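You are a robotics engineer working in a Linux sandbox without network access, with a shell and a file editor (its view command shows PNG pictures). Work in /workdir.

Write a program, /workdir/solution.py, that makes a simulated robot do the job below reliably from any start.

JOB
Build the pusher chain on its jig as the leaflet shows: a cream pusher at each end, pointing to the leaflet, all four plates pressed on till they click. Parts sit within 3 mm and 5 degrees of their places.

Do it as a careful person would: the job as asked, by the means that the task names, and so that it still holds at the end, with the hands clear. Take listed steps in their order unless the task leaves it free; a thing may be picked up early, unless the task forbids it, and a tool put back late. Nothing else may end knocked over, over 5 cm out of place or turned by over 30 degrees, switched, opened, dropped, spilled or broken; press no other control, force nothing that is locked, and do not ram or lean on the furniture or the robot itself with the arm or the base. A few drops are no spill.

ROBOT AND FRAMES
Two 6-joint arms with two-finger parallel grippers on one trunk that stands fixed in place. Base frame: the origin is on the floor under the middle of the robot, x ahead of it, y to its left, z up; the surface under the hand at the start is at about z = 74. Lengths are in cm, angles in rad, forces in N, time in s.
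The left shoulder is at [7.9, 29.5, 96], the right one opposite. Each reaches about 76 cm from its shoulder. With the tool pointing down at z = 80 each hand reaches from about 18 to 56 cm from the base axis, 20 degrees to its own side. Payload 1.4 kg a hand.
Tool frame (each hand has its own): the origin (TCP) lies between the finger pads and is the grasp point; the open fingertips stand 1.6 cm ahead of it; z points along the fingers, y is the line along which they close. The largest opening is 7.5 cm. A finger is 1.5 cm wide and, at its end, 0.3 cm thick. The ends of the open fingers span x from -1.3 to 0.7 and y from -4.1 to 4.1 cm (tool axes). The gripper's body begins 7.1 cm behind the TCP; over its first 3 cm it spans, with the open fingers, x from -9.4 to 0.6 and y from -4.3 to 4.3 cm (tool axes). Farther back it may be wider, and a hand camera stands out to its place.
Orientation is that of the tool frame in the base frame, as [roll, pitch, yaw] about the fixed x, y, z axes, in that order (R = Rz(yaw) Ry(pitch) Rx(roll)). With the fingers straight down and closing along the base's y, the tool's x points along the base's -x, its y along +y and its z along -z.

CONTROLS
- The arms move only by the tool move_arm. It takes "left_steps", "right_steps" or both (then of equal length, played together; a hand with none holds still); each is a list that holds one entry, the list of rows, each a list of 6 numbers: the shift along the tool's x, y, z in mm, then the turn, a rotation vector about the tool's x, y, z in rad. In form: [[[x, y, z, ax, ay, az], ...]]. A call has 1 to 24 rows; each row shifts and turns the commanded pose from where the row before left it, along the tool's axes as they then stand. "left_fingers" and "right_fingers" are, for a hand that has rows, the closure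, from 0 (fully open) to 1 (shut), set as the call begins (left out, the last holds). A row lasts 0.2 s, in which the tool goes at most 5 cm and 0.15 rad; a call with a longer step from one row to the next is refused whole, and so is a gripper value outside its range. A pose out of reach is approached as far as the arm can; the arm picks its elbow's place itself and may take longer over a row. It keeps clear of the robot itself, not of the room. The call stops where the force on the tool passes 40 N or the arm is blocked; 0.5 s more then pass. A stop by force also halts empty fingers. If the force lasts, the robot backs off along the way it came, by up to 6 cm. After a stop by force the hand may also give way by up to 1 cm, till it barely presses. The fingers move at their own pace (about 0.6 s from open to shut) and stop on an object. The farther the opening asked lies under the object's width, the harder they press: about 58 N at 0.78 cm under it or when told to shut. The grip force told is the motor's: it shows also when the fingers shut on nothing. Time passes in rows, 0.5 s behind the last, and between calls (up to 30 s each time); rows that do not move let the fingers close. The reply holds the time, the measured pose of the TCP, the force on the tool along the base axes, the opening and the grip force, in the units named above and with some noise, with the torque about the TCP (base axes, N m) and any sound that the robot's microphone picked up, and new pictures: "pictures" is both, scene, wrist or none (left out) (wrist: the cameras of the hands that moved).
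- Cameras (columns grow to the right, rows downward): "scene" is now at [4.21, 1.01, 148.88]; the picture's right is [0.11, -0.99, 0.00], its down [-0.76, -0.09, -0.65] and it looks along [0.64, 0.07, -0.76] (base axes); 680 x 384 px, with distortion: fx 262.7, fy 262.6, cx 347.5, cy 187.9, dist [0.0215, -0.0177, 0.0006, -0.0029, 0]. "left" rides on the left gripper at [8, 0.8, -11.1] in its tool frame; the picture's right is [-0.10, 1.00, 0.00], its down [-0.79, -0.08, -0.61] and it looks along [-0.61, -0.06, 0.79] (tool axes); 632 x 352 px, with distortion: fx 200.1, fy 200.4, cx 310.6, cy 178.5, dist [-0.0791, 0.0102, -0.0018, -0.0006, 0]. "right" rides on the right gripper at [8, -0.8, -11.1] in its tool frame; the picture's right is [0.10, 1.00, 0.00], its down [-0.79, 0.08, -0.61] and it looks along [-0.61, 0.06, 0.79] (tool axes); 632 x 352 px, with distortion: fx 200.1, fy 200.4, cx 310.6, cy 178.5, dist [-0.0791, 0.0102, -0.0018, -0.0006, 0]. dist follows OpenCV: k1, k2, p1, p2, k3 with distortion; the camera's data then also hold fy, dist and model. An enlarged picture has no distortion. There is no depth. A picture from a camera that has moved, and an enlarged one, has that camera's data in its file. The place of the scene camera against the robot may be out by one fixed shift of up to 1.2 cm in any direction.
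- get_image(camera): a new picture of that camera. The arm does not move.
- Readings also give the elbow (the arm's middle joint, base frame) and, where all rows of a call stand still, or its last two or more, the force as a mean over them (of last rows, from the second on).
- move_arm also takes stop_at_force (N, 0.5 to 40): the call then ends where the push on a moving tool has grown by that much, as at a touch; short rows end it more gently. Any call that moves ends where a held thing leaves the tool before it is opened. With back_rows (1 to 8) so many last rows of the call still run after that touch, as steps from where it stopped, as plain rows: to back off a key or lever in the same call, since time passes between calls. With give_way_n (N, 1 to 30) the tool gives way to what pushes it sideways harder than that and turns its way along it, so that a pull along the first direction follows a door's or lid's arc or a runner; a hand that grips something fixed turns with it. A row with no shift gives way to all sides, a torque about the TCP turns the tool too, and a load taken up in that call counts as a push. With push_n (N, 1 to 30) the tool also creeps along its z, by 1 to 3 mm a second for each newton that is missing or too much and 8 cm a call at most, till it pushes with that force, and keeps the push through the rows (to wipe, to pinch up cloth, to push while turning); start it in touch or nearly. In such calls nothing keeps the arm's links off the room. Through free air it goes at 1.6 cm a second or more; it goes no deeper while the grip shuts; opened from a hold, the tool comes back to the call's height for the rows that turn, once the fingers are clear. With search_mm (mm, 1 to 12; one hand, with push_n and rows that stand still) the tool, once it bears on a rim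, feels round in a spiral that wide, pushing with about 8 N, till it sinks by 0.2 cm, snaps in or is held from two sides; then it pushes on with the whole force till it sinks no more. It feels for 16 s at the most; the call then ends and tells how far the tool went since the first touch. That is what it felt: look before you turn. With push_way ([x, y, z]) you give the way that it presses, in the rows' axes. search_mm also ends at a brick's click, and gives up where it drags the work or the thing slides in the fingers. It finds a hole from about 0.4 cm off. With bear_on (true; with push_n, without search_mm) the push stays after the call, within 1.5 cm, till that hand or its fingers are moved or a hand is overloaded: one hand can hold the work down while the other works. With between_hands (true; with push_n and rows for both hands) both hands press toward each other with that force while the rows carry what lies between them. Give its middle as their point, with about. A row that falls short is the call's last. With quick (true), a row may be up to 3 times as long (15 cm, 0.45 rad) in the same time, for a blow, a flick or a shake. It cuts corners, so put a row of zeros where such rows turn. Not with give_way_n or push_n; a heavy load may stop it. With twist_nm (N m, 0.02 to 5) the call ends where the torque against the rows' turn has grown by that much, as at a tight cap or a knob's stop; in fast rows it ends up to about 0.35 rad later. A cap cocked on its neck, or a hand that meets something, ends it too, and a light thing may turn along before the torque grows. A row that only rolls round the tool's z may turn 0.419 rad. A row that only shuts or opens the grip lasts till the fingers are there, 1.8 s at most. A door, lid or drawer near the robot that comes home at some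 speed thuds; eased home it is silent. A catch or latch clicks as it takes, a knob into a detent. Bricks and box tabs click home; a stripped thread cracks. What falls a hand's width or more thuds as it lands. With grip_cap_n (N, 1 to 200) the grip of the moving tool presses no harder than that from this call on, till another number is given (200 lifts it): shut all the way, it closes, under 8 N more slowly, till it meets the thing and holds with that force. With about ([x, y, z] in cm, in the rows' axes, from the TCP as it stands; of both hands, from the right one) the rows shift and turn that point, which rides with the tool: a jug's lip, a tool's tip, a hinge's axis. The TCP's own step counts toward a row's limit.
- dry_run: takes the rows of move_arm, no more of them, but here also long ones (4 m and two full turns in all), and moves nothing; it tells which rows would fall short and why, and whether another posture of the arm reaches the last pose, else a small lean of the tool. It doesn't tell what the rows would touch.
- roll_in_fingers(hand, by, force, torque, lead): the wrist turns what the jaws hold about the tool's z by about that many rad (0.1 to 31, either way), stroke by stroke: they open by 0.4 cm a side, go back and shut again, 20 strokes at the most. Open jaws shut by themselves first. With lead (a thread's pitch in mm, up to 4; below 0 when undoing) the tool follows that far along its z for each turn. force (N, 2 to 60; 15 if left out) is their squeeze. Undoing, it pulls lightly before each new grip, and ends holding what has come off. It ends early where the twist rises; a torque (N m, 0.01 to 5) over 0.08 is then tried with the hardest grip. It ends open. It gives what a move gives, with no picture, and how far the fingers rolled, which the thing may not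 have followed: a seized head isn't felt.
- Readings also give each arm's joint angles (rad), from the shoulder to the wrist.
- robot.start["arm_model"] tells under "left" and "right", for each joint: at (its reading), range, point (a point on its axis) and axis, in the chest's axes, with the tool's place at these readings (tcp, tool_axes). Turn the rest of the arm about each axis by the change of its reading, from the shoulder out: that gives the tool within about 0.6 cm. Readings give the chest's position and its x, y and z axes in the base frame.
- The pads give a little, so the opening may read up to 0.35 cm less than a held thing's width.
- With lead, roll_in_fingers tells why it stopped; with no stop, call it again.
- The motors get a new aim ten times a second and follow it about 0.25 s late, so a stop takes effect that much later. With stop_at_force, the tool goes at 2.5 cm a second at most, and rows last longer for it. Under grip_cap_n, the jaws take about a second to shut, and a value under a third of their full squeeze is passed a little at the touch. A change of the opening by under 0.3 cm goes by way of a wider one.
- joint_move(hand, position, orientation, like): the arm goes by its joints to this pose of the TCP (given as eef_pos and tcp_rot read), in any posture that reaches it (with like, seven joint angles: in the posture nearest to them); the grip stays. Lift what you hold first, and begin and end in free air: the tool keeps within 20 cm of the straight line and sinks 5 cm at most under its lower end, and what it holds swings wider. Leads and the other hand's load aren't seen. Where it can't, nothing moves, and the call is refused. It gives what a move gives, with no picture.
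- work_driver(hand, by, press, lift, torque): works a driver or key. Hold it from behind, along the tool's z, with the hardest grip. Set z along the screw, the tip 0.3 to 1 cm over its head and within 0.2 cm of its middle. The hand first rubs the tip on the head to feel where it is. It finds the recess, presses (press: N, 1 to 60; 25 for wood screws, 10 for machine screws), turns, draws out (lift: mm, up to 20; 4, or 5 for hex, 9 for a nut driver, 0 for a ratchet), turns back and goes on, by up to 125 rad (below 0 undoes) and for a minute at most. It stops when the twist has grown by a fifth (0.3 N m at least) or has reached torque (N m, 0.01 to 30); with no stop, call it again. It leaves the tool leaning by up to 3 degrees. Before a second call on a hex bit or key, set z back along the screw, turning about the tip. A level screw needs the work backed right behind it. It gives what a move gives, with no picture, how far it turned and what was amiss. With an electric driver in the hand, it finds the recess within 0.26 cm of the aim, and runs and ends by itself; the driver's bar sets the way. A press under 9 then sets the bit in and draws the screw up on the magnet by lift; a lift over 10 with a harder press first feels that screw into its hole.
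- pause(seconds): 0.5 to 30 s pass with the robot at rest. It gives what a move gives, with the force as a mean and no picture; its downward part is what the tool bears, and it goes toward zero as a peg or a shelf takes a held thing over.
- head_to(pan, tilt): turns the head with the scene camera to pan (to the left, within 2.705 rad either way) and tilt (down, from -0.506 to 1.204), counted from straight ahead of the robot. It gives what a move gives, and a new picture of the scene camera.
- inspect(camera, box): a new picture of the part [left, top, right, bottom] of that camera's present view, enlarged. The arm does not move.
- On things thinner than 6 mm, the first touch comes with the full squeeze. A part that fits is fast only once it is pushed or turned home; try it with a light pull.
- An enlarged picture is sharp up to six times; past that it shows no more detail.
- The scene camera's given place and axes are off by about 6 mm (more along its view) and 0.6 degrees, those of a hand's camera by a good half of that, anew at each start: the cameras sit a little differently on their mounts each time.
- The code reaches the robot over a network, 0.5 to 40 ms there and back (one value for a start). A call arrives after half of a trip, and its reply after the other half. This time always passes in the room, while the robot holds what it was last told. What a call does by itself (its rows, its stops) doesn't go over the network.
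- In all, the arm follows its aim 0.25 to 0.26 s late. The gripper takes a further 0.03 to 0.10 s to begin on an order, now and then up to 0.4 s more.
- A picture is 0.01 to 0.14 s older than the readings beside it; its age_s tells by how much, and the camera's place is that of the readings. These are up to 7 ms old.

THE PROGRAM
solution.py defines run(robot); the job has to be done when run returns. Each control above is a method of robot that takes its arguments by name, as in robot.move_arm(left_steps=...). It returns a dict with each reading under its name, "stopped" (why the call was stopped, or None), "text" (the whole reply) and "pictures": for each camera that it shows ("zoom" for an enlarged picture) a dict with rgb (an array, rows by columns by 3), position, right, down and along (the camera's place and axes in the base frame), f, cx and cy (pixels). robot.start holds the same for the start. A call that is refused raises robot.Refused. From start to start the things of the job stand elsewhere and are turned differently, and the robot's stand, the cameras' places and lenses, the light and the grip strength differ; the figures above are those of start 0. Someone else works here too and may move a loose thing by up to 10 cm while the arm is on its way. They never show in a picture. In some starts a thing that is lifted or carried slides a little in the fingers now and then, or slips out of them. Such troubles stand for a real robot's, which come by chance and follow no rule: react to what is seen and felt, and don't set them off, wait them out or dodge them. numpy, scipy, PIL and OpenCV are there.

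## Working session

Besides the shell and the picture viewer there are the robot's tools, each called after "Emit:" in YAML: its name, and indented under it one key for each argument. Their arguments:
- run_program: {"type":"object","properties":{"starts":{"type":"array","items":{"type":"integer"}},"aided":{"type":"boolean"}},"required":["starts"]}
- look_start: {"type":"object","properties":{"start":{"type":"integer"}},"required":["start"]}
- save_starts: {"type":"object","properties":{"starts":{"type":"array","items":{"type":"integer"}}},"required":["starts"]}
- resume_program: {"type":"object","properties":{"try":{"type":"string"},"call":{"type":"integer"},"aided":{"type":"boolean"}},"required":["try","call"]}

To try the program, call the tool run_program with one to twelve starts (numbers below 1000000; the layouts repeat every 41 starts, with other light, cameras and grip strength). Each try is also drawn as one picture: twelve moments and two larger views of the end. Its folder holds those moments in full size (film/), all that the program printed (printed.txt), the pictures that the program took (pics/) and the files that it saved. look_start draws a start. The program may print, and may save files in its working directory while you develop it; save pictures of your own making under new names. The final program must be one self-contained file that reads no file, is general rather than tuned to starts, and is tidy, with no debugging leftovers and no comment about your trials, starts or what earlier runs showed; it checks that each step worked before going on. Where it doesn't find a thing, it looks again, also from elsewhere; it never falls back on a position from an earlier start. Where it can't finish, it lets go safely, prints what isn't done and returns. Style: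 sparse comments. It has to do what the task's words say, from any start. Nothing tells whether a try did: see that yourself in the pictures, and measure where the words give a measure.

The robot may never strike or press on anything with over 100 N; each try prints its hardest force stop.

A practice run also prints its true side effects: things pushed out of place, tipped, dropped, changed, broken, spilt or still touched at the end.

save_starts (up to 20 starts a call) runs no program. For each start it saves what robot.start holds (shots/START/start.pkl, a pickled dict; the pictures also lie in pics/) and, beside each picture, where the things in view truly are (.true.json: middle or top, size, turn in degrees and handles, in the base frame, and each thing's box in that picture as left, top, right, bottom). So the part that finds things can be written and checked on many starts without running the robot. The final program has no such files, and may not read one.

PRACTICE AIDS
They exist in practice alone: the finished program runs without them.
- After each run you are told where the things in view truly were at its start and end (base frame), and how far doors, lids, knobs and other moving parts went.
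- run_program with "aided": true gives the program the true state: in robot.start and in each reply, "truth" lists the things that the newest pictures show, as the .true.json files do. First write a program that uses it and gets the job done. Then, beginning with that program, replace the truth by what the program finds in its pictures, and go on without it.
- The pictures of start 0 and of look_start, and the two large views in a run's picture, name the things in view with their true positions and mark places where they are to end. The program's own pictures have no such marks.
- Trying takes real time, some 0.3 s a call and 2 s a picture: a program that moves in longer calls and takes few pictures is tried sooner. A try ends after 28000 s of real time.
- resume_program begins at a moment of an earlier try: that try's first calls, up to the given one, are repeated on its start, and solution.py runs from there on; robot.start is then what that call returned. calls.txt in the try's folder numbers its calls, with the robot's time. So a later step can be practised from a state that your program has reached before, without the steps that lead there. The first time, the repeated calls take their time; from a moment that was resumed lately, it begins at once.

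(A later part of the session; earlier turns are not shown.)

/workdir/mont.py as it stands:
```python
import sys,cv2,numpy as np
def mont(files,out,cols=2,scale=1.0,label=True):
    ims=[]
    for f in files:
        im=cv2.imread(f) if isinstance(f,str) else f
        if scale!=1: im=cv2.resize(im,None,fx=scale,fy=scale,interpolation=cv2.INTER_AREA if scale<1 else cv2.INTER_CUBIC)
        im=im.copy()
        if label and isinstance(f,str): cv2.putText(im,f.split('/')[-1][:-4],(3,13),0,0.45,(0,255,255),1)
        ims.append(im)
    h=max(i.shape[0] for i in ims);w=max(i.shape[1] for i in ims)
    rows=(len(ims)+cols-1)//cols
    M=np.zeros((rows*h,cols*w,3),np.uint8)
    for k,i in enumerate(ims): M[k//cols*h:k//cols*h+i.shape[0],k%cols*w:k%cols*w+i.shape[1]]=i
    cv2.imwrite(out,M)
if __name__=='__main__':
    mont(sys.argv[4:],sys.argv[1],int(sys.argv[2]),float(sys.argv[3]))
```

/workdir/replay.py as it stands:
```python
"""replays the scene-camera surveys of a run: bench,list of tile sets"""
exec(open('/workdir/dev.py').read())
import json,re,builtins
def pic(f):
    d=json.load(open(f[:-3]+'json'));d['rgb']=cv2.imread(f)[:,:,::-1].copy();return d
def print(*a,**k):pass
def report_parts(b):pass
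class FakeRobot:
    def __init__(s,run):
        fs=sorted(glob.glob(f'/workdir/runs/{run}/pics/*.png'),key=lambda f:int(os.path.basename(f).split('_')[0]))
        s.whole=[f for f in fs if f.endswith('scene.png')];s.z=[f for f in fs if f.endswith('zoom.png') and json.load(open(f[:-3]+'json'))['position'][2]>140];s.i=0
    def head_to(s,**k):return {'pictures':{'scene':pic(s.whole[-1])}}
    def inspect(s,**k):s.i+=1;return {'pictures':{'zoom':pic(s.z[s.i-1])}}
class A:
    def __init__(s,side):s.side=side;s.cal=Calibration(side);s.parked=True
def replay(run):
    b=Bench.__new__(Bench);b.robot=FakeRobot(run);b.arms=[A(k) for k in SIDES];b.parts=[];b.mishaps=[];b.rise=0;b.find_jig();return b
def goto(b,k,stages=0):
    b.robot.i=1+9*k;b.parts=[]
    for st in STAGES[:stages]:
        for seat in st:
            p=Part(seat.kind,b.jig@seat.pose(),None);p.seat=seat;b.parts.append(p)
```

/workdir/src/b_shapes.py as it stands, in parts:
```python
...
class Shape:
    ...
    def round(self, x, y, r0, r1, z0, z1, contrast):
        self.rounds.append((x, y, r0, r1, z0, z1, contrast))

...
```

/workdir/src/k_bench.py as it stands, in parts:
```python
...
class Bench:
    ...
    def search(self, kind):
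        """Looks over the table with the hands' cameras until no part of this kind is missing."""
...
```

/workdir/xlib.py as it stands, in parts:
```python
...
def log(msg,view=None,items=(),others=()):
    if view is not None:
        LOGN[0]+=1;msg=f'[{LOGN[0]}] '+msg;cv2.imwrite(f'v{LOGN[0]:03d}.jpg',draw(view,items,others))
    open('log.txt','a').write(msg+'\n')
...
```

```bash
cd /workdir; for s in 2 9 19; do echo "--- $s"; grep -E '== inner|over:|push ' runs/017_start$s/log.txt | awk '/== inner/{p=1} /== (pin|plain|pusher)/{p=0} p' | cut -c1-120 | head -48; done
```

```text
--- 2
== inner link [ 52.   -34.08] right w1.8/1.8 pitch 15 to 14.4 cost 0.3
  over: at [ 0.16 -0.1  24.81] rot [-0.06  0.15 -0.13] F [ 0.6 -0.7  0.5] gap 1.68
  push 0.1: at [ 0.19 -0.09 -0.14] rot [-0.31  0.06  0.05] F [0.8 0.3 0.4] gap 1.68
== inner link [ 52.28 -18.12] right w1.8/1.8 pitch 30 to 7.2 cost 1.5
  over: at [ 0.01  0.33 27.15] rot [-0.26 -0.57 -0.15] F [-7.6 -4.7  0.2] gap 1.68
  push 0.1: at [-1.25  0.71 17.53] rot [ 0.13  0.05 -0.44] F [2.  0.1 8.3] gap 1.68
  push 0.6: at [-1.62  0.75 17.21] rot [ 0.08  0.13 -0.44] F [ 2.4 -0.7  9.3] gap 1.68
  push 1.3: at [-1.78  0.82 16.72] rot [-0.01  0.13 -0.54] F [ 2.4 -1.9 10.7] gap 1.68
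  over: at [ 0.86 -0.67 25.84] rot [ 0.02 -0.54  0.14] F [ 1.1  0.9 -0.3] gap 1.68
  push 0.1: at [ 1.49 -0.25  0.68] rot [ 0.27 -0.55  0.06] F [ 1.  -0.1  3.6] gap 1.68
== inner link [ 41.18 -35.24] right w1.8/1.8 pitch 0 to [ 32.99 -15.72  74.  ] cost 2.8
== inner link [ 41.09 -16.14] right w1.8/1.8 pitch 8 to [41.06 -3.77 74.56] cost 1.9
== inner link [41.21 -3.77] left w1.8/1.8 pitch 15 to -7.200000000000001 cost 0.2
  over: at [ 0.23 -0.27 25.51] rot [-0.33 -0.53  0.04] F [-0.6 -0.4  0.4] gap 1.68
  push 0.1: at [ 0.29  0.4  15.7 ] rot [ 0.23 -0.91  0.12] F [1.4 0.3 6. ] gap 1.68
  push 0.6: at [0.29 0.24 1.5 ] rot [-0.01 -1.08  0.15] F [0.2 0.5 2.1] gap 1.68
  push 0.1: at [-0.14  0.44  0.74] rot [-0.12 -1.08  0.14] F [-0.4 -0.4 -0.6] gap 1.68
== inner link [ 40.72 -23.68] right w5.4/5.4 pitch 8 to [40.97 -6.35 74.56] cost 2.6
== inner link [41.44 -6.1 ] left w1.8/1.8 pitch 22 to 0.0 cost 0.6
  over: at [ 0.21  0.11 26.6 ] rot [ 0.03 -0.13 -0.01] F [-2.7 -0.3 -0.3] gap 1.68
  push 0.1: at [ 0.53 -0.29 15.38] rot [-0.05 -0.29 -0.02] F [-3.5  2.5  5.7] gap 1.68
  push 0.6: at [ 0.85 -1.44 -1.6 ] rot [-0.69 -0.48 -0.03] F [0.8 1.1 3.8] gap 1.68
  push 0.1: at [ 0.19 -0.27 -1.47] rot [-0.58 -0.51  0.09] F [ 0.  -0.8  0.6] gap 1.68
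  over: at [0.19 0.19 9.15] rot [-0.3  -0.54  0.08] F [-0.3 -0.5  1.1] gap 1.62
  over: at [ 0.12 -0.29  7.03] rot [0.37 0.07 0.02] F [-1.  -0.6  0.4] gap 1.62
  over: at [0.23 0.06 6.79] rot [-0.51 -0.38 -0.09] F [-2.5  1.  -1.1] gap 1.08
  over: at [-0.04  0.19  8.19] rot [ 0.18 -0.22  0.09] F [2.8 1.7 0.5] gap 1.08
--- 9
== inner link [ 43.9  -13.32] right w1.8/1.8 pitch 7 to 14.4 cost 0.1
  over: at [ 0.39 -0.03 26.2 ] rot [-0.34 -0.57 -0.11] F [-4.  -2.7  0.5] gap 1.68
  push 0.1: at [0.08 0.61 3.16] rot [-0.21 -0.46 -0.2 ] F [ 0.3 -0.2  0.8] gap 1.68
  push 0.6: at [-0.03  0.82  1.15] rot [-0.21 -0.47 -0.19] F [0.7 0.  3.6] gap 1.68
  push 0.1: at [-0.   -0.04  2.03] rot [-0.25 -0.49 -0.2 ] F [-1.3 -1.5 -0.4] gap 1.68
== inner link [ 38.25 -13.67] right w1.8/1.8 pitch 22 to 7.2 cost 0.8
  over: at [-0.05 -0.26 26.37] rot [-0.03 -0.21 -0.04] F [-1.8 -1.3 -0.9] gap 1.68
  push 0.1: at [0.54 0.05 1.94] rot [ 0.23 -0.1  -0.07] F [-0.2 -0.8  0.6] gap 1.68
== inner link [ 31.19 -23.56] right w1.8/1.8 pitch 1 to [31.46 -9.23 74.  ] cost 1.6
== inner link [31.59 -9.61] left w1.8/1.8 pitch 3 to -7.200000000000001 cost 0.0
  over: at [-0.02 -0.06 23.74] rot [ 0.14 -0.14 -0.07] F [ 0.3 -0.2  0.7] gap 1.64
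  push 0.1: at [-0.84 -0.38  1.11] rot [ 0.13 -0.14 -0.07] F [ 0.  -0.4  1. ] gap 1.64
== inner link [ 46.27 -33.24] right w1.8/1.8 pitch 1 to [32.64 -8.76 74.  ] cost 1.6
== inner link [32.59 -8.57] left w1.8/1.8 pitch 0 to 0.0 cost 0.0
  over: at [-0.16  0.29 23.89] rot [ 0.02 -0.06 -0.03] F [ 2.3 -0.9 -1.1] gap 1.68
  push 0.1: at [-0.21  0.33  1.63] rot [ 0.22 -0.21 -0.02] F [-0.2  0.9  0.7] gap 1.68
  over: at [0.18 0.14 9.43] rot [-0.19 -0.13 -0.24] F [0.  0.7 0.1] gap 1.64
  over: at [ 0.08 -0.15  7.84] rot [0.1  0.08 0.06] F [ 4.  -2.2 -0.7] gap 1.64
  over: at [-0.09  0.33  4.47] rot [-0.21 -0.78 -0.06] F [-1.   0.1  0.8] gap 1.09
  over: at [-0.2  -0.44  9.03] rot [ 0.1   0.49 -0.05] F [ 1.4 -1.8 -0.3] gap 1.25
--- 19
== inner link [ 48.56 -20.28] right w1.8/1.8 pitch 0 to 14.4 cost 0.1
  over: at [ 0.16  0.43 20.06] rot [-0.34  0.13  0.08] F [-2.8 -1.7 -0.1] gap 1.63
  push 0.1: at [ 0.21  0.64 -0.18] rot [-0.14  0.36  0.05] F [-0.6 -0.4  3.2] gap 1.63
== inner link [ 36.12 -39.08] right w1.8/1.8 pitch 15 to 7.2 cost 0.5
  over: at [-0.   -0.18 24.62] rot [-0.32  0.1  -0.08] F [-3.  -0.3  0.4] gap 1.63
  push 0.1: at [0.72 0.79 2.27] rot [-0.19 -0.   -0.11] F [1.1 1.5 0.8] gap 1.63
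== inner link [ 32.66 -17.98] left w5.4/5.4 pitch 22 to -7.200000000000001 cost 1.7
  over: at [ 0.02  0.31 23.72] rot [ 0.17 -0.23  0.12] F [ 0.4 -0.5  0.6] gap 5.13
  push 0.1: at [-0.09 -0.67  0.51] rot [-0.2  -0.21  0.07] F [-0.6 -0.4  2.4] gap 5.13
== inner link [ 36.53 -28.96] right w1.8/1.8 pitch 30 to 0.0 cost 1.6
  over: at [-0.01 -0.02 27.24] rot [ 0.26 -0.03 -0.16] F [0.2 0.6 1.4] gap 1.67
  push 0.1: at [-0.95  0.43 18.15] rot [ 0.38  0.09 -0.16] F [ 0.4 -2.8  7.8] gap 1.67
  push 0.6: at [-0.95  0.36 17.63] rot [ 0.36  0.11 -0.23] F [-0.1 -2.1  8.3] gap 1.67
== inner link [ 36.18 -29.12] right w1.8/1.8 pitch 30 to 0.0 cost 2.8
  over: at [ 0.09 -0.15 25.78] rot [ 0.07 -0.28  0.14] F [-3.6 -2.5  0. ] gap 1.67
  push 0.1: at [-0.79  1.63 17.76] rot [ 0.48 -0.1   0.02] F [ 0.8 -1.4  7.3] gap 1.67
  push 0.6: at [-0.37  0.94 16.51] rot [ 0.4  -0.09 -0.14] F [-1.1 -2.   6.3] gap 1.67
  push 1.3: at [-0.97  0.42  0.13] rot [ 0.04  0.02 -0.03] F [-0.6  0.   5.3] gap 1.67
  push 0.1: at [-0.96  0.39  0.9 ] rot [ 0.08  0.04 -0.01] F [ 3.9  2.1 -0.3] gap 1.67
  over: at [0.27 0.16 9.14] rot [-0.    0.13 -0.02] F [ 2.4 -0.4 -0.6] gap 1.63
  over: at [0.2  0.02 9.31] rot [ 0.18 -0.31 -0.09] F [-3.3 -2.  -0.8] gap 1.63
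  over: at [-0.26 -0.12  8.12] rot [ 0.31  0.11 -0.07] F [ 1.6 -0.2 -0.6] gap 1.1
  over: at [ 0.15 -0.15  9.84] rot [-0.15  0.37 -0.06] F [-4.3 -2.4 -0.4] gap 1.1
```

```bash
cd /workdir; python - <<'E'
import glob,re,numpy as np
rows=[]
for f in sorted(glob.glob('runs/017_start*/log.txt')):
    kind=None
    for l in open(f):
        if l.startswith('== '): kind=l.split()[1];head=l.strip()
        if l.startswith('shut gap'):
            m=re.search(r'gap (\S+) for (\S+) touches (\w+) miss \[(.*?)\]',l)
            v=np.array(m.group(4).split(),float)
            rows.append((kind,m.group(3),float(m.group(1)),float(m.group(2)),v,f[9:-8],head))
for k in ('pin','inner','plain','pusher'):
    for t in ('True','False'):
        r=[x for x in rows if x[0]==k and x[1]==t]
        if not r: continue
        z=np.array([x[4][2] for x in r]);lat=np.array([np.hypot(*x[4][:2]) for x in r])
        print(k,t,len(r),'z',np.percentile(z,[0,10,50,90,100]).round(1),'lat',np.percentile(lat,[50,90,100]).round(1))
E
```

```text
pin False 57 z [-2.2 -1.2 -0.2  0.7  3. ] lat [0.7 1.4 2.4]
inner False 66 z [-2.4 -1.4 -0.3  1.   1.8] lat [0.8 1.6 2.9]
plain True 24 z [0.2 1.  1.7 2.6 4.7] lat [1.1 2.7 5.2]
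plain False 15 z [-0.7 -0.3  1.   1.8  2.5] lat [0.9 3.  3.5]
pusher False 40 z [-6.  -2.5 -0.4  0.5  1.3] lat [0.7 1.6 3. ]
```

```bash
cd /workdir; cat /tmp/d3.py; grep -n -E '==|locate|shut|Setback|in hand' runs/017_start1/log.txt | grep -n -A22 -m1 'plain' | cut -c1-200 | head -60
```

```text
exec(open('/workdir/replay.py').read())
b=replay('017_start3');orig=candidates
def candidates(view,*a):
    for p in orig(view,*a):
        if p.kind==PLAIN and np.linalg.norm(p.middle[:2]-(32,18.2))<2:
            builtins.print(round(p.score,3),p.X[:3,3],tilt_of(p.X)/DEG,'twin',None if p.twin is None else (p.twin[:3,3],tilt_of(p.twin)/DEG),hanging(PLAIN,p.X,b.ground),p.twin is not None and hanging(PLAIN,p.twin,b.ground))
        yield p
for k in (0,3):
    goto(b,k,0);b.survey()
70:270:[82] locate plain plate [0.85 0.85] ends 0.87 face 1.00 share 1.00 tilt 0.7 z 74.15 d [-1.29 -0.9   0.89 -1.47 -0.94 -0.17]
71-271:== plain plate [ 30.76 -18.75] left w1.8/1.8 pitch 23 to -3.6 cost 1.4
72-274:[83] locate plain plate [0.98] ends 0.98 face 1.00 share 1.00 tilt 0.2 z 74.14 d [ 1.9   1.08 -0.1   0.51  0.57 -0.11]
73-277:shut gap 1.63 for 1.8 touches True miss [-0.7  -0.39  2.97 -0.39 -0.01 -0.12] F [-0.06  0.6   2.38]
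74-278:[84] in hand 0.97 share 0.72 gap 1.63 d [ 1.68 -0.03  2.16  0.08  0.55 -0.09]
75-280:[85] in hand 0.83 share 0.72 gap 1.63 d [ 0.05  0.1  -0.16  0.24  0.05 -0.32]
76-283:[87] in hand 0.90 share 0.73 gap 1.63 d [-0.32  0.04  0.7   0.09 -0.21 -0.03]
77-296:[91] locate plain plate [0.8  0.35] ends 0.83 face 1.00 share 1.00 tilt 45.0 z 75.11 d [-1.01 -0.01 -1.13 -0.96 -0.37  0.15]
78-297:[92] locate pusher plate [0.88] ends 0.91 face 0.93 share 0.41 tilt 1.6 z 74.43 d [-1.2   0.34 -1.05  0.93  1.22 -0.34]
79-298:== plain plate [29.37 13.92] left w5.4/5.4 pitch 30 to 3.6 cost 4.0
80-301:[93] locate plain plate [0.68] ends 0.76 face 1.00 share 1.00 tilt 45.0 z 75.11 d [-0.29  0.44 -0.02  0.01  0.5  -0.11]
81-304:shut gap 0.3 for 5.4 touches False miss [ 1.18 -3.28  2.11 -0.53 -1.14  1.52] F [-2.18  1.45 11.18]
82-306:Setback: the plain plate is not rightly between the fingers
83-315:[94] locate plain plate [0.61] ends 0.35 face 0.03 share 1.00 tilt 15.2 z 75.74 d [ 7.87 -3.68  1.19 10.42  0.5   4.03]
84-316:[95] locate plain plate [0.6] ends 0.32 face 0.33 share 1.00 tilt 14.7 z 75.75 d [ 7.64 -2.61  1.29  8.33  0.49  4.65]
85-317:Setback: one plain plate is not where it was seen
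86-325:[96] locate plain plate [0.17] ends 0.08 face 0.63 share 0.88 tilt 40.9 z 76.72 d [ 9.53 -5.07  0.68 -8.99  1.51  1.47]
87-326:[97] locate plain plate [0.16] ends 0.06 face 0.65 share 0.87 tilt 35.9 z 76.47 d [10.05 -4.13 -1.82 -2.61  1.79 -0.29]
88-327:Setback: one plain plate is not where it was seen
89-333:Setback: no plain plate is to be found within reach
90-339:Setback: no plain plate is to be found within reach
91-345:Setback: no plain plate is to be found within reach
92-351:Setback: no plain plate is to be found within reach
```

```bash
cd /workdir; python - <<'E'
import glob,re,numpy as np
for f in sorted(glob.glob('runs/01[67]_start*/log.txt')):
    n=0
    for l in open(f):
        if l.startswith('== '): head=l.strip();n=0
        if 'in hand' in l:
            n+=1
            m=re.search(r'in hand (\S+).*d \[(.*?)\]',l);v=np.array(m.group(2).split(),float)
            if n>1 and (np.abs(v[:3]).max()>1.6 or np.abs(v[3:]).max()>3): print(f[5:-8],head[:50],n,m.group(1),v)
E
grep -h -E 'Setback' runs/01[67]_start*/log.txt | sort | uniq -c | sort -rn; cat runs/017_start2/printed.txt | head; ls runs/017_start2 | grep -v jpg
```

```text
016_start11 == inner link [ 49.66 -20.81] right w1.8/1.8 pitch 2 0.80 [ 0.34 -0.    2.08 -0.01  0.02  0.03]
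016_start2 == pin link [65.71 11.55] left w0.78/0.78 pitch 45 2 0.83 [ 1.1   0.16 -2.03  0.28  0.34  0.5 ]
017_start11 == inner link [ 50.44 -13.55] left w5.4/5.4 pitch  3 0.71 [ 2.24  0.12 -3.22 -0.47  0.31 -0.34]
017_start11 == inner link [ 50.44 -13.55] left w5.4/5.4 pitch  4 0.65 [-1.86 -0.09  2.56  0.89 -1.45  0.48]
017_start11 == inner link [ 50.44 -13.55] left w5.4/5.4 pitch  5 0.69 [ 2.78  0.45 -4.07 -0.73 -0.31 -0.24]
017_start11 == inner link [ 50.44 -13.55] left w5.4/5.4 pitch  6 0.72 [-2.8  -0.35  4.16  1.29  1.02  0.66]
017_start11 == inner link [ 50.44 -13.55] left w5.4/5.4 pitch  7 0.72 [ 2.02  0.07 -2.89 -0.23  0.66 -0.12]
017_start11 == inner link [ 50.44 -13.55] left w5.4/5.4 pitch  8 0.68 [-2.18 -0.12  3.12  0.19 -0.23  0.14]
017_start11 == inner link [ 50.44 -13.55] left w5.4/5.4 pitch  9 0.73 [ 2.11  0.07 -3.13  0.09  0.14 -0.01]
017_start11 == inner link [ 50.44 -13.55] left w5.4/5.4 pitch  10 0.67 [-2.15 -0.08  3.1   0.19 -0.24  0.16]
017_start11 == inner link [ 50.44 -13.55] left w5.4/5.4 pitch  11 0.72 [ 2.11  0.11 -3.03 -0.31  0.43 -0.15]
017_start13 == pusher plate [ 47.81 -10.46] left w1.2/1.2 pitc 2 0.61 [ 2.17  0.16 -1.85  0.77 -1.11 -0.26]
017_start15 == pin link [45.64 13.83] left w4.38/4.38 pitch 15 2 0.82 [ 1.05 -0.12  3.4  -0.84 -0.36  0.12]
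017_start16 == pusher plate [38.6 14.5] left w1.2/1.2 pitch 3  2 0.88 [-0.07 -0.03  2.16 -0.06  0.51 -0.42]
017_start6 == pin link [35.71  8.03] right w4.38/4.38 pitch 2 2 0.78 [ 1.64  0.06  3.93  0.44 -0.13 -0.12]
     52 Setback: no plain plate is to be found within reach
     25 Setback: no hand can get at a inner link
     24 Setback: no inner link is to be found within reach
     18 Setback: one plain plate is not where it was seen
     14 Setback: the plain plate is not rightly between the fingers
     14 Setback: one inner link is not where it was seen
      5 Setback: the pusher plate has not clicked
      3 Setback: one pin link is not where it was seen
      2 Setback: one pusher plate is not where it was seen
      1 Setback: the right arm fell short: stopped in row 5 (right hand): the arm was blocked (hand on something outside); the commanded pose is now the measured one
      1 Setback: the right arm fell short: stopped in row 3 (right hand): the force on the tool passed its limit at 40 N (the readings are from after the stop); the commanded pose is now the measured one
      1 Setback: the inner link is not where it was let go
      1 Setback: the inner link does not go into its place
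      1 Setback: the hand's camera does not make out the jig
      1 Setback: no pusher plate is to be found within reach
      1 Setback: no hand can get at a plain plate
calls.txt
film
film.png
log.txt
pics
printed.txt
solution.py
```

```bash
cd /workdir; grep -n -A62 -m1 -E '== inner link \[ 50.44 -13.55\] left w5.4' runs/017_start11/log.txt | grep -v servo | cut -c1-170; grep -h '== inner' runs/01[67]_start*/log.txt | grep -c w5.4;  grep -h '== inner' runs/01[67]_start*/log.txt | wc -l
```

```text
282:== inner link [ 50.44 -13.55] left w5.4/5.4 pitch 44 to 7.2 cost 4.0
285-[87] locate inner link [0.73] ends 0.49 face 1.00 share 1.00 tilt 1.0 z 74.11 d [-0.01 -0.43  0.04  0.11 -0.02  0.04]
288-shut gap 5.13 for 5.4 touches False miss [ 0.77 -0.85 -1.27 -0.4  -0.21  0.  ] F [ 1.22 -1.44 -0.2 ]
289-[88] in hand 0.75 share 0.88 gap 5.13 d [-0.63 -0.14 -0.8  -0.28  0.03 -0.14]
291-[89] in hand 0.69 share 0.85 gap 5.13 d [-0.98 -0.09  1.53  0.31 -0.92  0.22]
292-[90] jig 0.48 n 541 d [-1.13  0.92  1.9   0.34  0.73  0.37]
294-[91] in hand 0.71 share 0.89 gap 5.13 d [ 2.24  0.12 -3.22 -0.47  0.31 -0.34]
295-[92] jig 0.49 n 550 d [-0.21  0.44 -0.85  0.01  0.06  0.16]
297-   trim 4 [0.06 0.07 0.15]
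298-  over: at [ 0.08 -0.03 24.4 ] rot [ 0.3   0.27 -0.15] F [-3.2  1.   0.7] gap 5.13
299-  push 0.1: at [ 0.92  2.91 18.71] rot [ 1.03  0.12 -0.14] F [-4.4  1.4  6.9] gap 5.13
300-  push 0.6: at [ 0.02  3.9  18.55] rot [ 1.38  0.34 -0.01] F [-5.   1.8  9.5] gap 5.13
302-[93] in hand 0.65 share 0.86 gap 5.13 d [-1.86 -0.09  2.56  0.89 -1.45  0.48]
303-[94] jig 0.49 n 543 d [ 0.42 -0.11  0.2   0.02  0.29  0.07]
305-[95] in hand 0.69 share 0.88 gap 5.13 d [ 2.78  0.45 -4.07 -0.73 -0.31 -0.24]
306-[96] jig 0.51 n 545 d [ 0.18 -0.43 -0.04  0.01  0.04  0.04]
308-   trim 3 [0.02 0.18 0.25]
309-  over: at [ 0.12 -1.17 24.09] rot [-0.25  0.12 -0.25] F [ 0.6 -0.9  0.1] gap 5.13
310-  push 0.1: at [ 0.57  0.92 19.09] rot [ 0.36 -0.05 -0.17] F [-4.9  1.6  8.6] gap 5.13
311-  push 0.6: at [ 0.61  1.22 18.91] rot [ 0.47 -0.05 -0.21] F [-7.   3.  10.8] gap 5.13
312-  push 1.3: at [-0.35  2.01 18.72] rot [ 0.66  0.23 -0.04] F [-8.6  3.8 12.5] gap 5.13
314-[97] in hand 0.72 share 0.87 gap 5.13 d [-2.8  -0.35  4.16  1.29  1.02  0.66]
315-[98] jig 0.48 n 543 d [-0.33 -0.05  0.26 -0.06  0.01 -0.17]
317-[99] in hand 0.72 share 0.89 gap 5.13 d [ 2.02  0.07 -2.89 -0.23  0.66 -0.12]
318-[100] jig 0.48 n 555 d [-0.12  0.24 -0.52  0.07 -0.    0.1 ]
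320-   trim 15 [-0.24  0.06 -0.13]
321-  over: at [ 0.14 -0.9  24.1 ] rot [0.85 0.19 0.14] F [ 0.9 -0.6  0.8] gap 5.13
322-  push 0.1: at [ 0.14  2.55 19.05] rot [1.96 0.16 0.23] F [-4.6  1.7  8.2] gap 5.13
323-  push 0.6: at [-0.18  2.95 18.57] rot [2.25 0.43 0.37] F [-8.8  3.4 10.6] gap 5.13
324-  push 1.3: at [-0.53  3.35 18.27] rot [2.61 0.89 0.64] F [-7.7  2.7 12.3] gap 5.13
326-[101] in hand 0.68 share 0.86 gap 5.13 d [-2.18 -0.12  3.12  0.19 -0.23  0.14]
327-[102] jig 0.52 n 562 d [-0.07 -0.13  0.73  0.02  0.1  -0.02]
329-[103] in hand 0.73 share 0.89 gap 5.13 d [ 2.11  0.07 -3.13  0.09  0.14 -0.01]
330-[104] jig 0.51 n 553 d [ 0.06 -0.21 -0.31 -0.   -0.05  0.11]
332-   trim 11 [-0.05  0.27  0.07]
333-  over: at [ 0.6  -1.08 23.58] rot [-0.5   0.01 -0.07] F [-5.2  4.2  1.7] gap 5.13
334-  push 0.1: at [ 1.25  1.06 18.24] rot [-0.16 -0.07  0.04] F [-6.7  2.4  7.4] gap 5.13
335-  push 0.6: at [ 1.48  1.82 18.39] rot [ 0.02 -0.03 -0.08] F [-5.5  2.7  9. ] gap 5.13
336-  push 1.3: at [ 0.9   2.64 18.22] rot [0.25 0.12 0.05] F [-8.   4.5 10.9] gap 5.13
338-[105] in hand 0.67 share 0.86 gap 5.13 d [-2.15 -0.08  3.1   0.19 -0.24  0.16]
339-[106] jig 0.48 n 560 d [ 0.04 -0.23  0.41 -0.05 -0.14 -0.16]
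341-[107] in hand 0.72 share 0.89 gap 5.13 d [ 2.11  0.11 -3.03 -0.31  0.43 -0.15]
342-[108] jig 0.47 n 557 d [ 0.27  0.01 -0.64 -0.01 -0.01  0.07]
344-   trim 3 [ 0.08 -0.13  0.02]
25
136
```

```bash
cd /workdir/runs/017_start11; python ../../mont.py /tmp/m.png 2 1 v089.jpg v091.jpg v093.jpg v092.jpg
```

```text
(no output)
```

View /tmp/m.png

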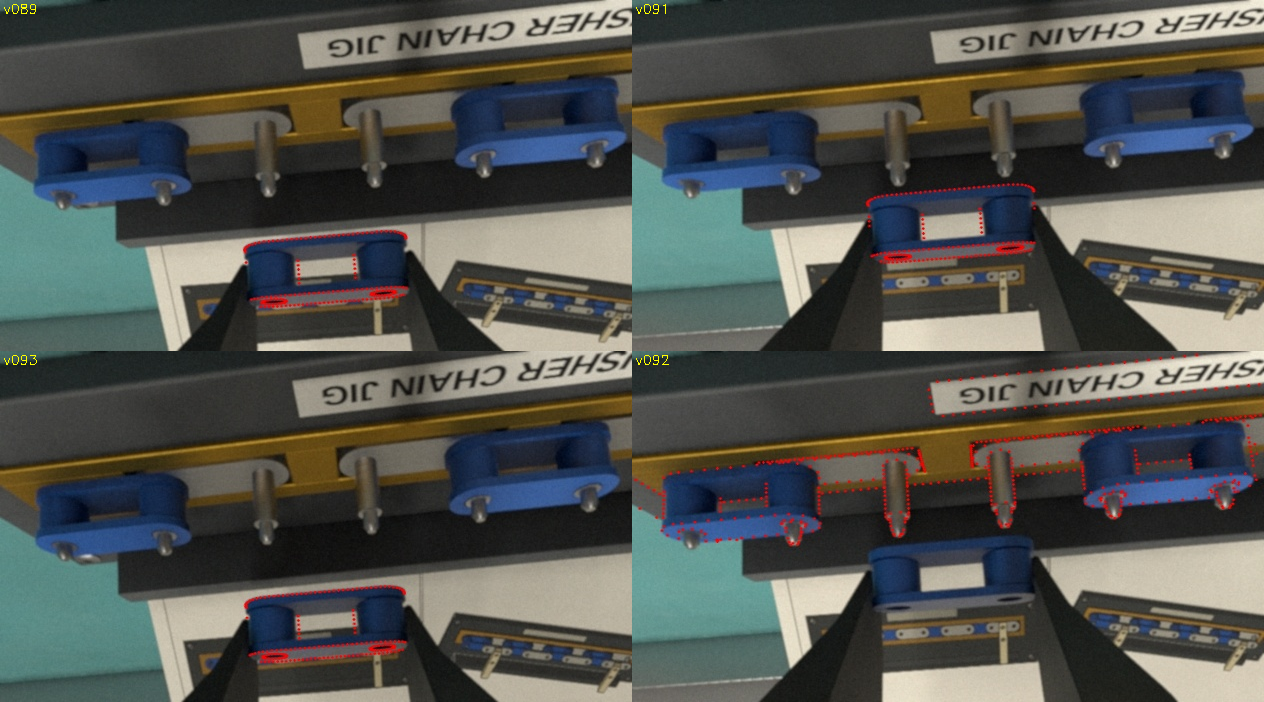

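```bash
cd /workdir; python - <<'E'
import glob,re,numpy as np,collections
tab=collections.defaultdict(list)
for f in sorted(glob.glob('runs/01[67]_start*/log.txt')):
    cur=None
    for l in list(open(f))+['== end']:
        if l.startswith('== '):
            if cur and cur['over']: tab[cur['key']].append(str(cur['over'])+('N' if cur['bad'] else '')+('*'*cur['push']))
            m=re.search(r'== (\w+).* w(\S+)/\S+ pitch (\d+) to (\S+)',l)
            cur=m and dict(key=(m.group(1),m.group(2),int(round(int(m.group(3))/7.5)*7.5)),over=0,bad=0,push=0)
        elif cur:
            cur['over']+=' over:' in l;cur['bad']+='NOT SEATED' in l
            m=re.search(r'push 0.1: at \[(.*?)\]',l)
            if m and float(m.group(1).split()[2])>16.8: cur['push']+=1
for k in sorted(tab): print(k,' '.join(tab[k]))
E
```

```text
('inner', '1.8', 0) 1 1 1 1 1 1 1 2* 1 2* 1 1 1 1 1 1 1 1 1 1 2* 1 1 1
('inner', '1.8', 7) 1 1 1 2** 1 1 1 1 1 1 1 1 1 2* 1
('inner', '1.8', 15) 1 1 1 1 1 1 1* 1 1 1 1 2 1 1
('inner', '1.8', 22) 1 1 1 1 1 1* 1 1 2 1
('inner', '1.8', 30) 1 2* 1 1* 5N* 1 1 1 1N* 1* 2* 2
('inner', '5.4', 15) 1
('inner', '5.4', 22) 1 1 1 1* 1* 1 1 1* 2* 1 1 1
('inner', '5.4', 30) 1 1* 1 3**
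('inner', '5.4', 37) 1 4** 2* 1
('inner', '5.4', 45) 5****
('pin', '0.78', 15) 1
('pin', '0.78', 22) 1
('pin', '0.78', 30) 1
('pin', '4.38', 0) 1 1 1 1 1 1 1 1 1 1 1 1 1 1 1 1 1 1 1
('pin', '4.38', 7) 1 1 1 1 1 1 1 1 1 1 1 1
('pin', '4.38', 15) 1 1 1 1 1 1 1 1 1 1N 1N 1 1 1 1 1 1 1 1 1 1 1 1
('pin', '4.38', 22) 1 1 1 1 1 1 1 1 1 1 1 1 1 1 1 1 1 1 1 1 1 1
('pin', '4.38', 30) 1 1 1 1 1N 1 1 1 1 1 1 1 1 1N
('pin', '4.38', 37) 1 1 1 1 1 1 1
('plain', '1.8', 0) 1 1 1 1 1 1 1
('plain', '1.8', 7) 1 1 1 1 1 1 1N 1 1 1 1 1
('plain', '1.8', 15) 1 1 1 1 1
('plain', '1.8', 22) 1 1 1 1 1
('plain', '1.8', 30) 1 1
('plain', '5.4', 0) 1
('plain', '5.4', 22) 1 1
('plain', '5.4', 30) 2 1 1
('plain', '5.4', 37) 2 1 1
('plain', '5.4', 45) 1
('pusher', '1.2', 0) 2 1 1 1 1 1
('pusher', '1.2', 7) 1 1 1 1 1 1 1
('pusher', '1.2', 15) 1 1 2 1N 3 1 1 1 1 1 1 1
('pusher', '1.2', 22) 1 1 1N 1N 1N 1N 1N 1N 1N 1 1 1 1 1N 1N 1N 1N 1N
('pusher', '1.2', 30) 1 1 1 1 1N
('pusher', '1.2', 37) 1 1
```

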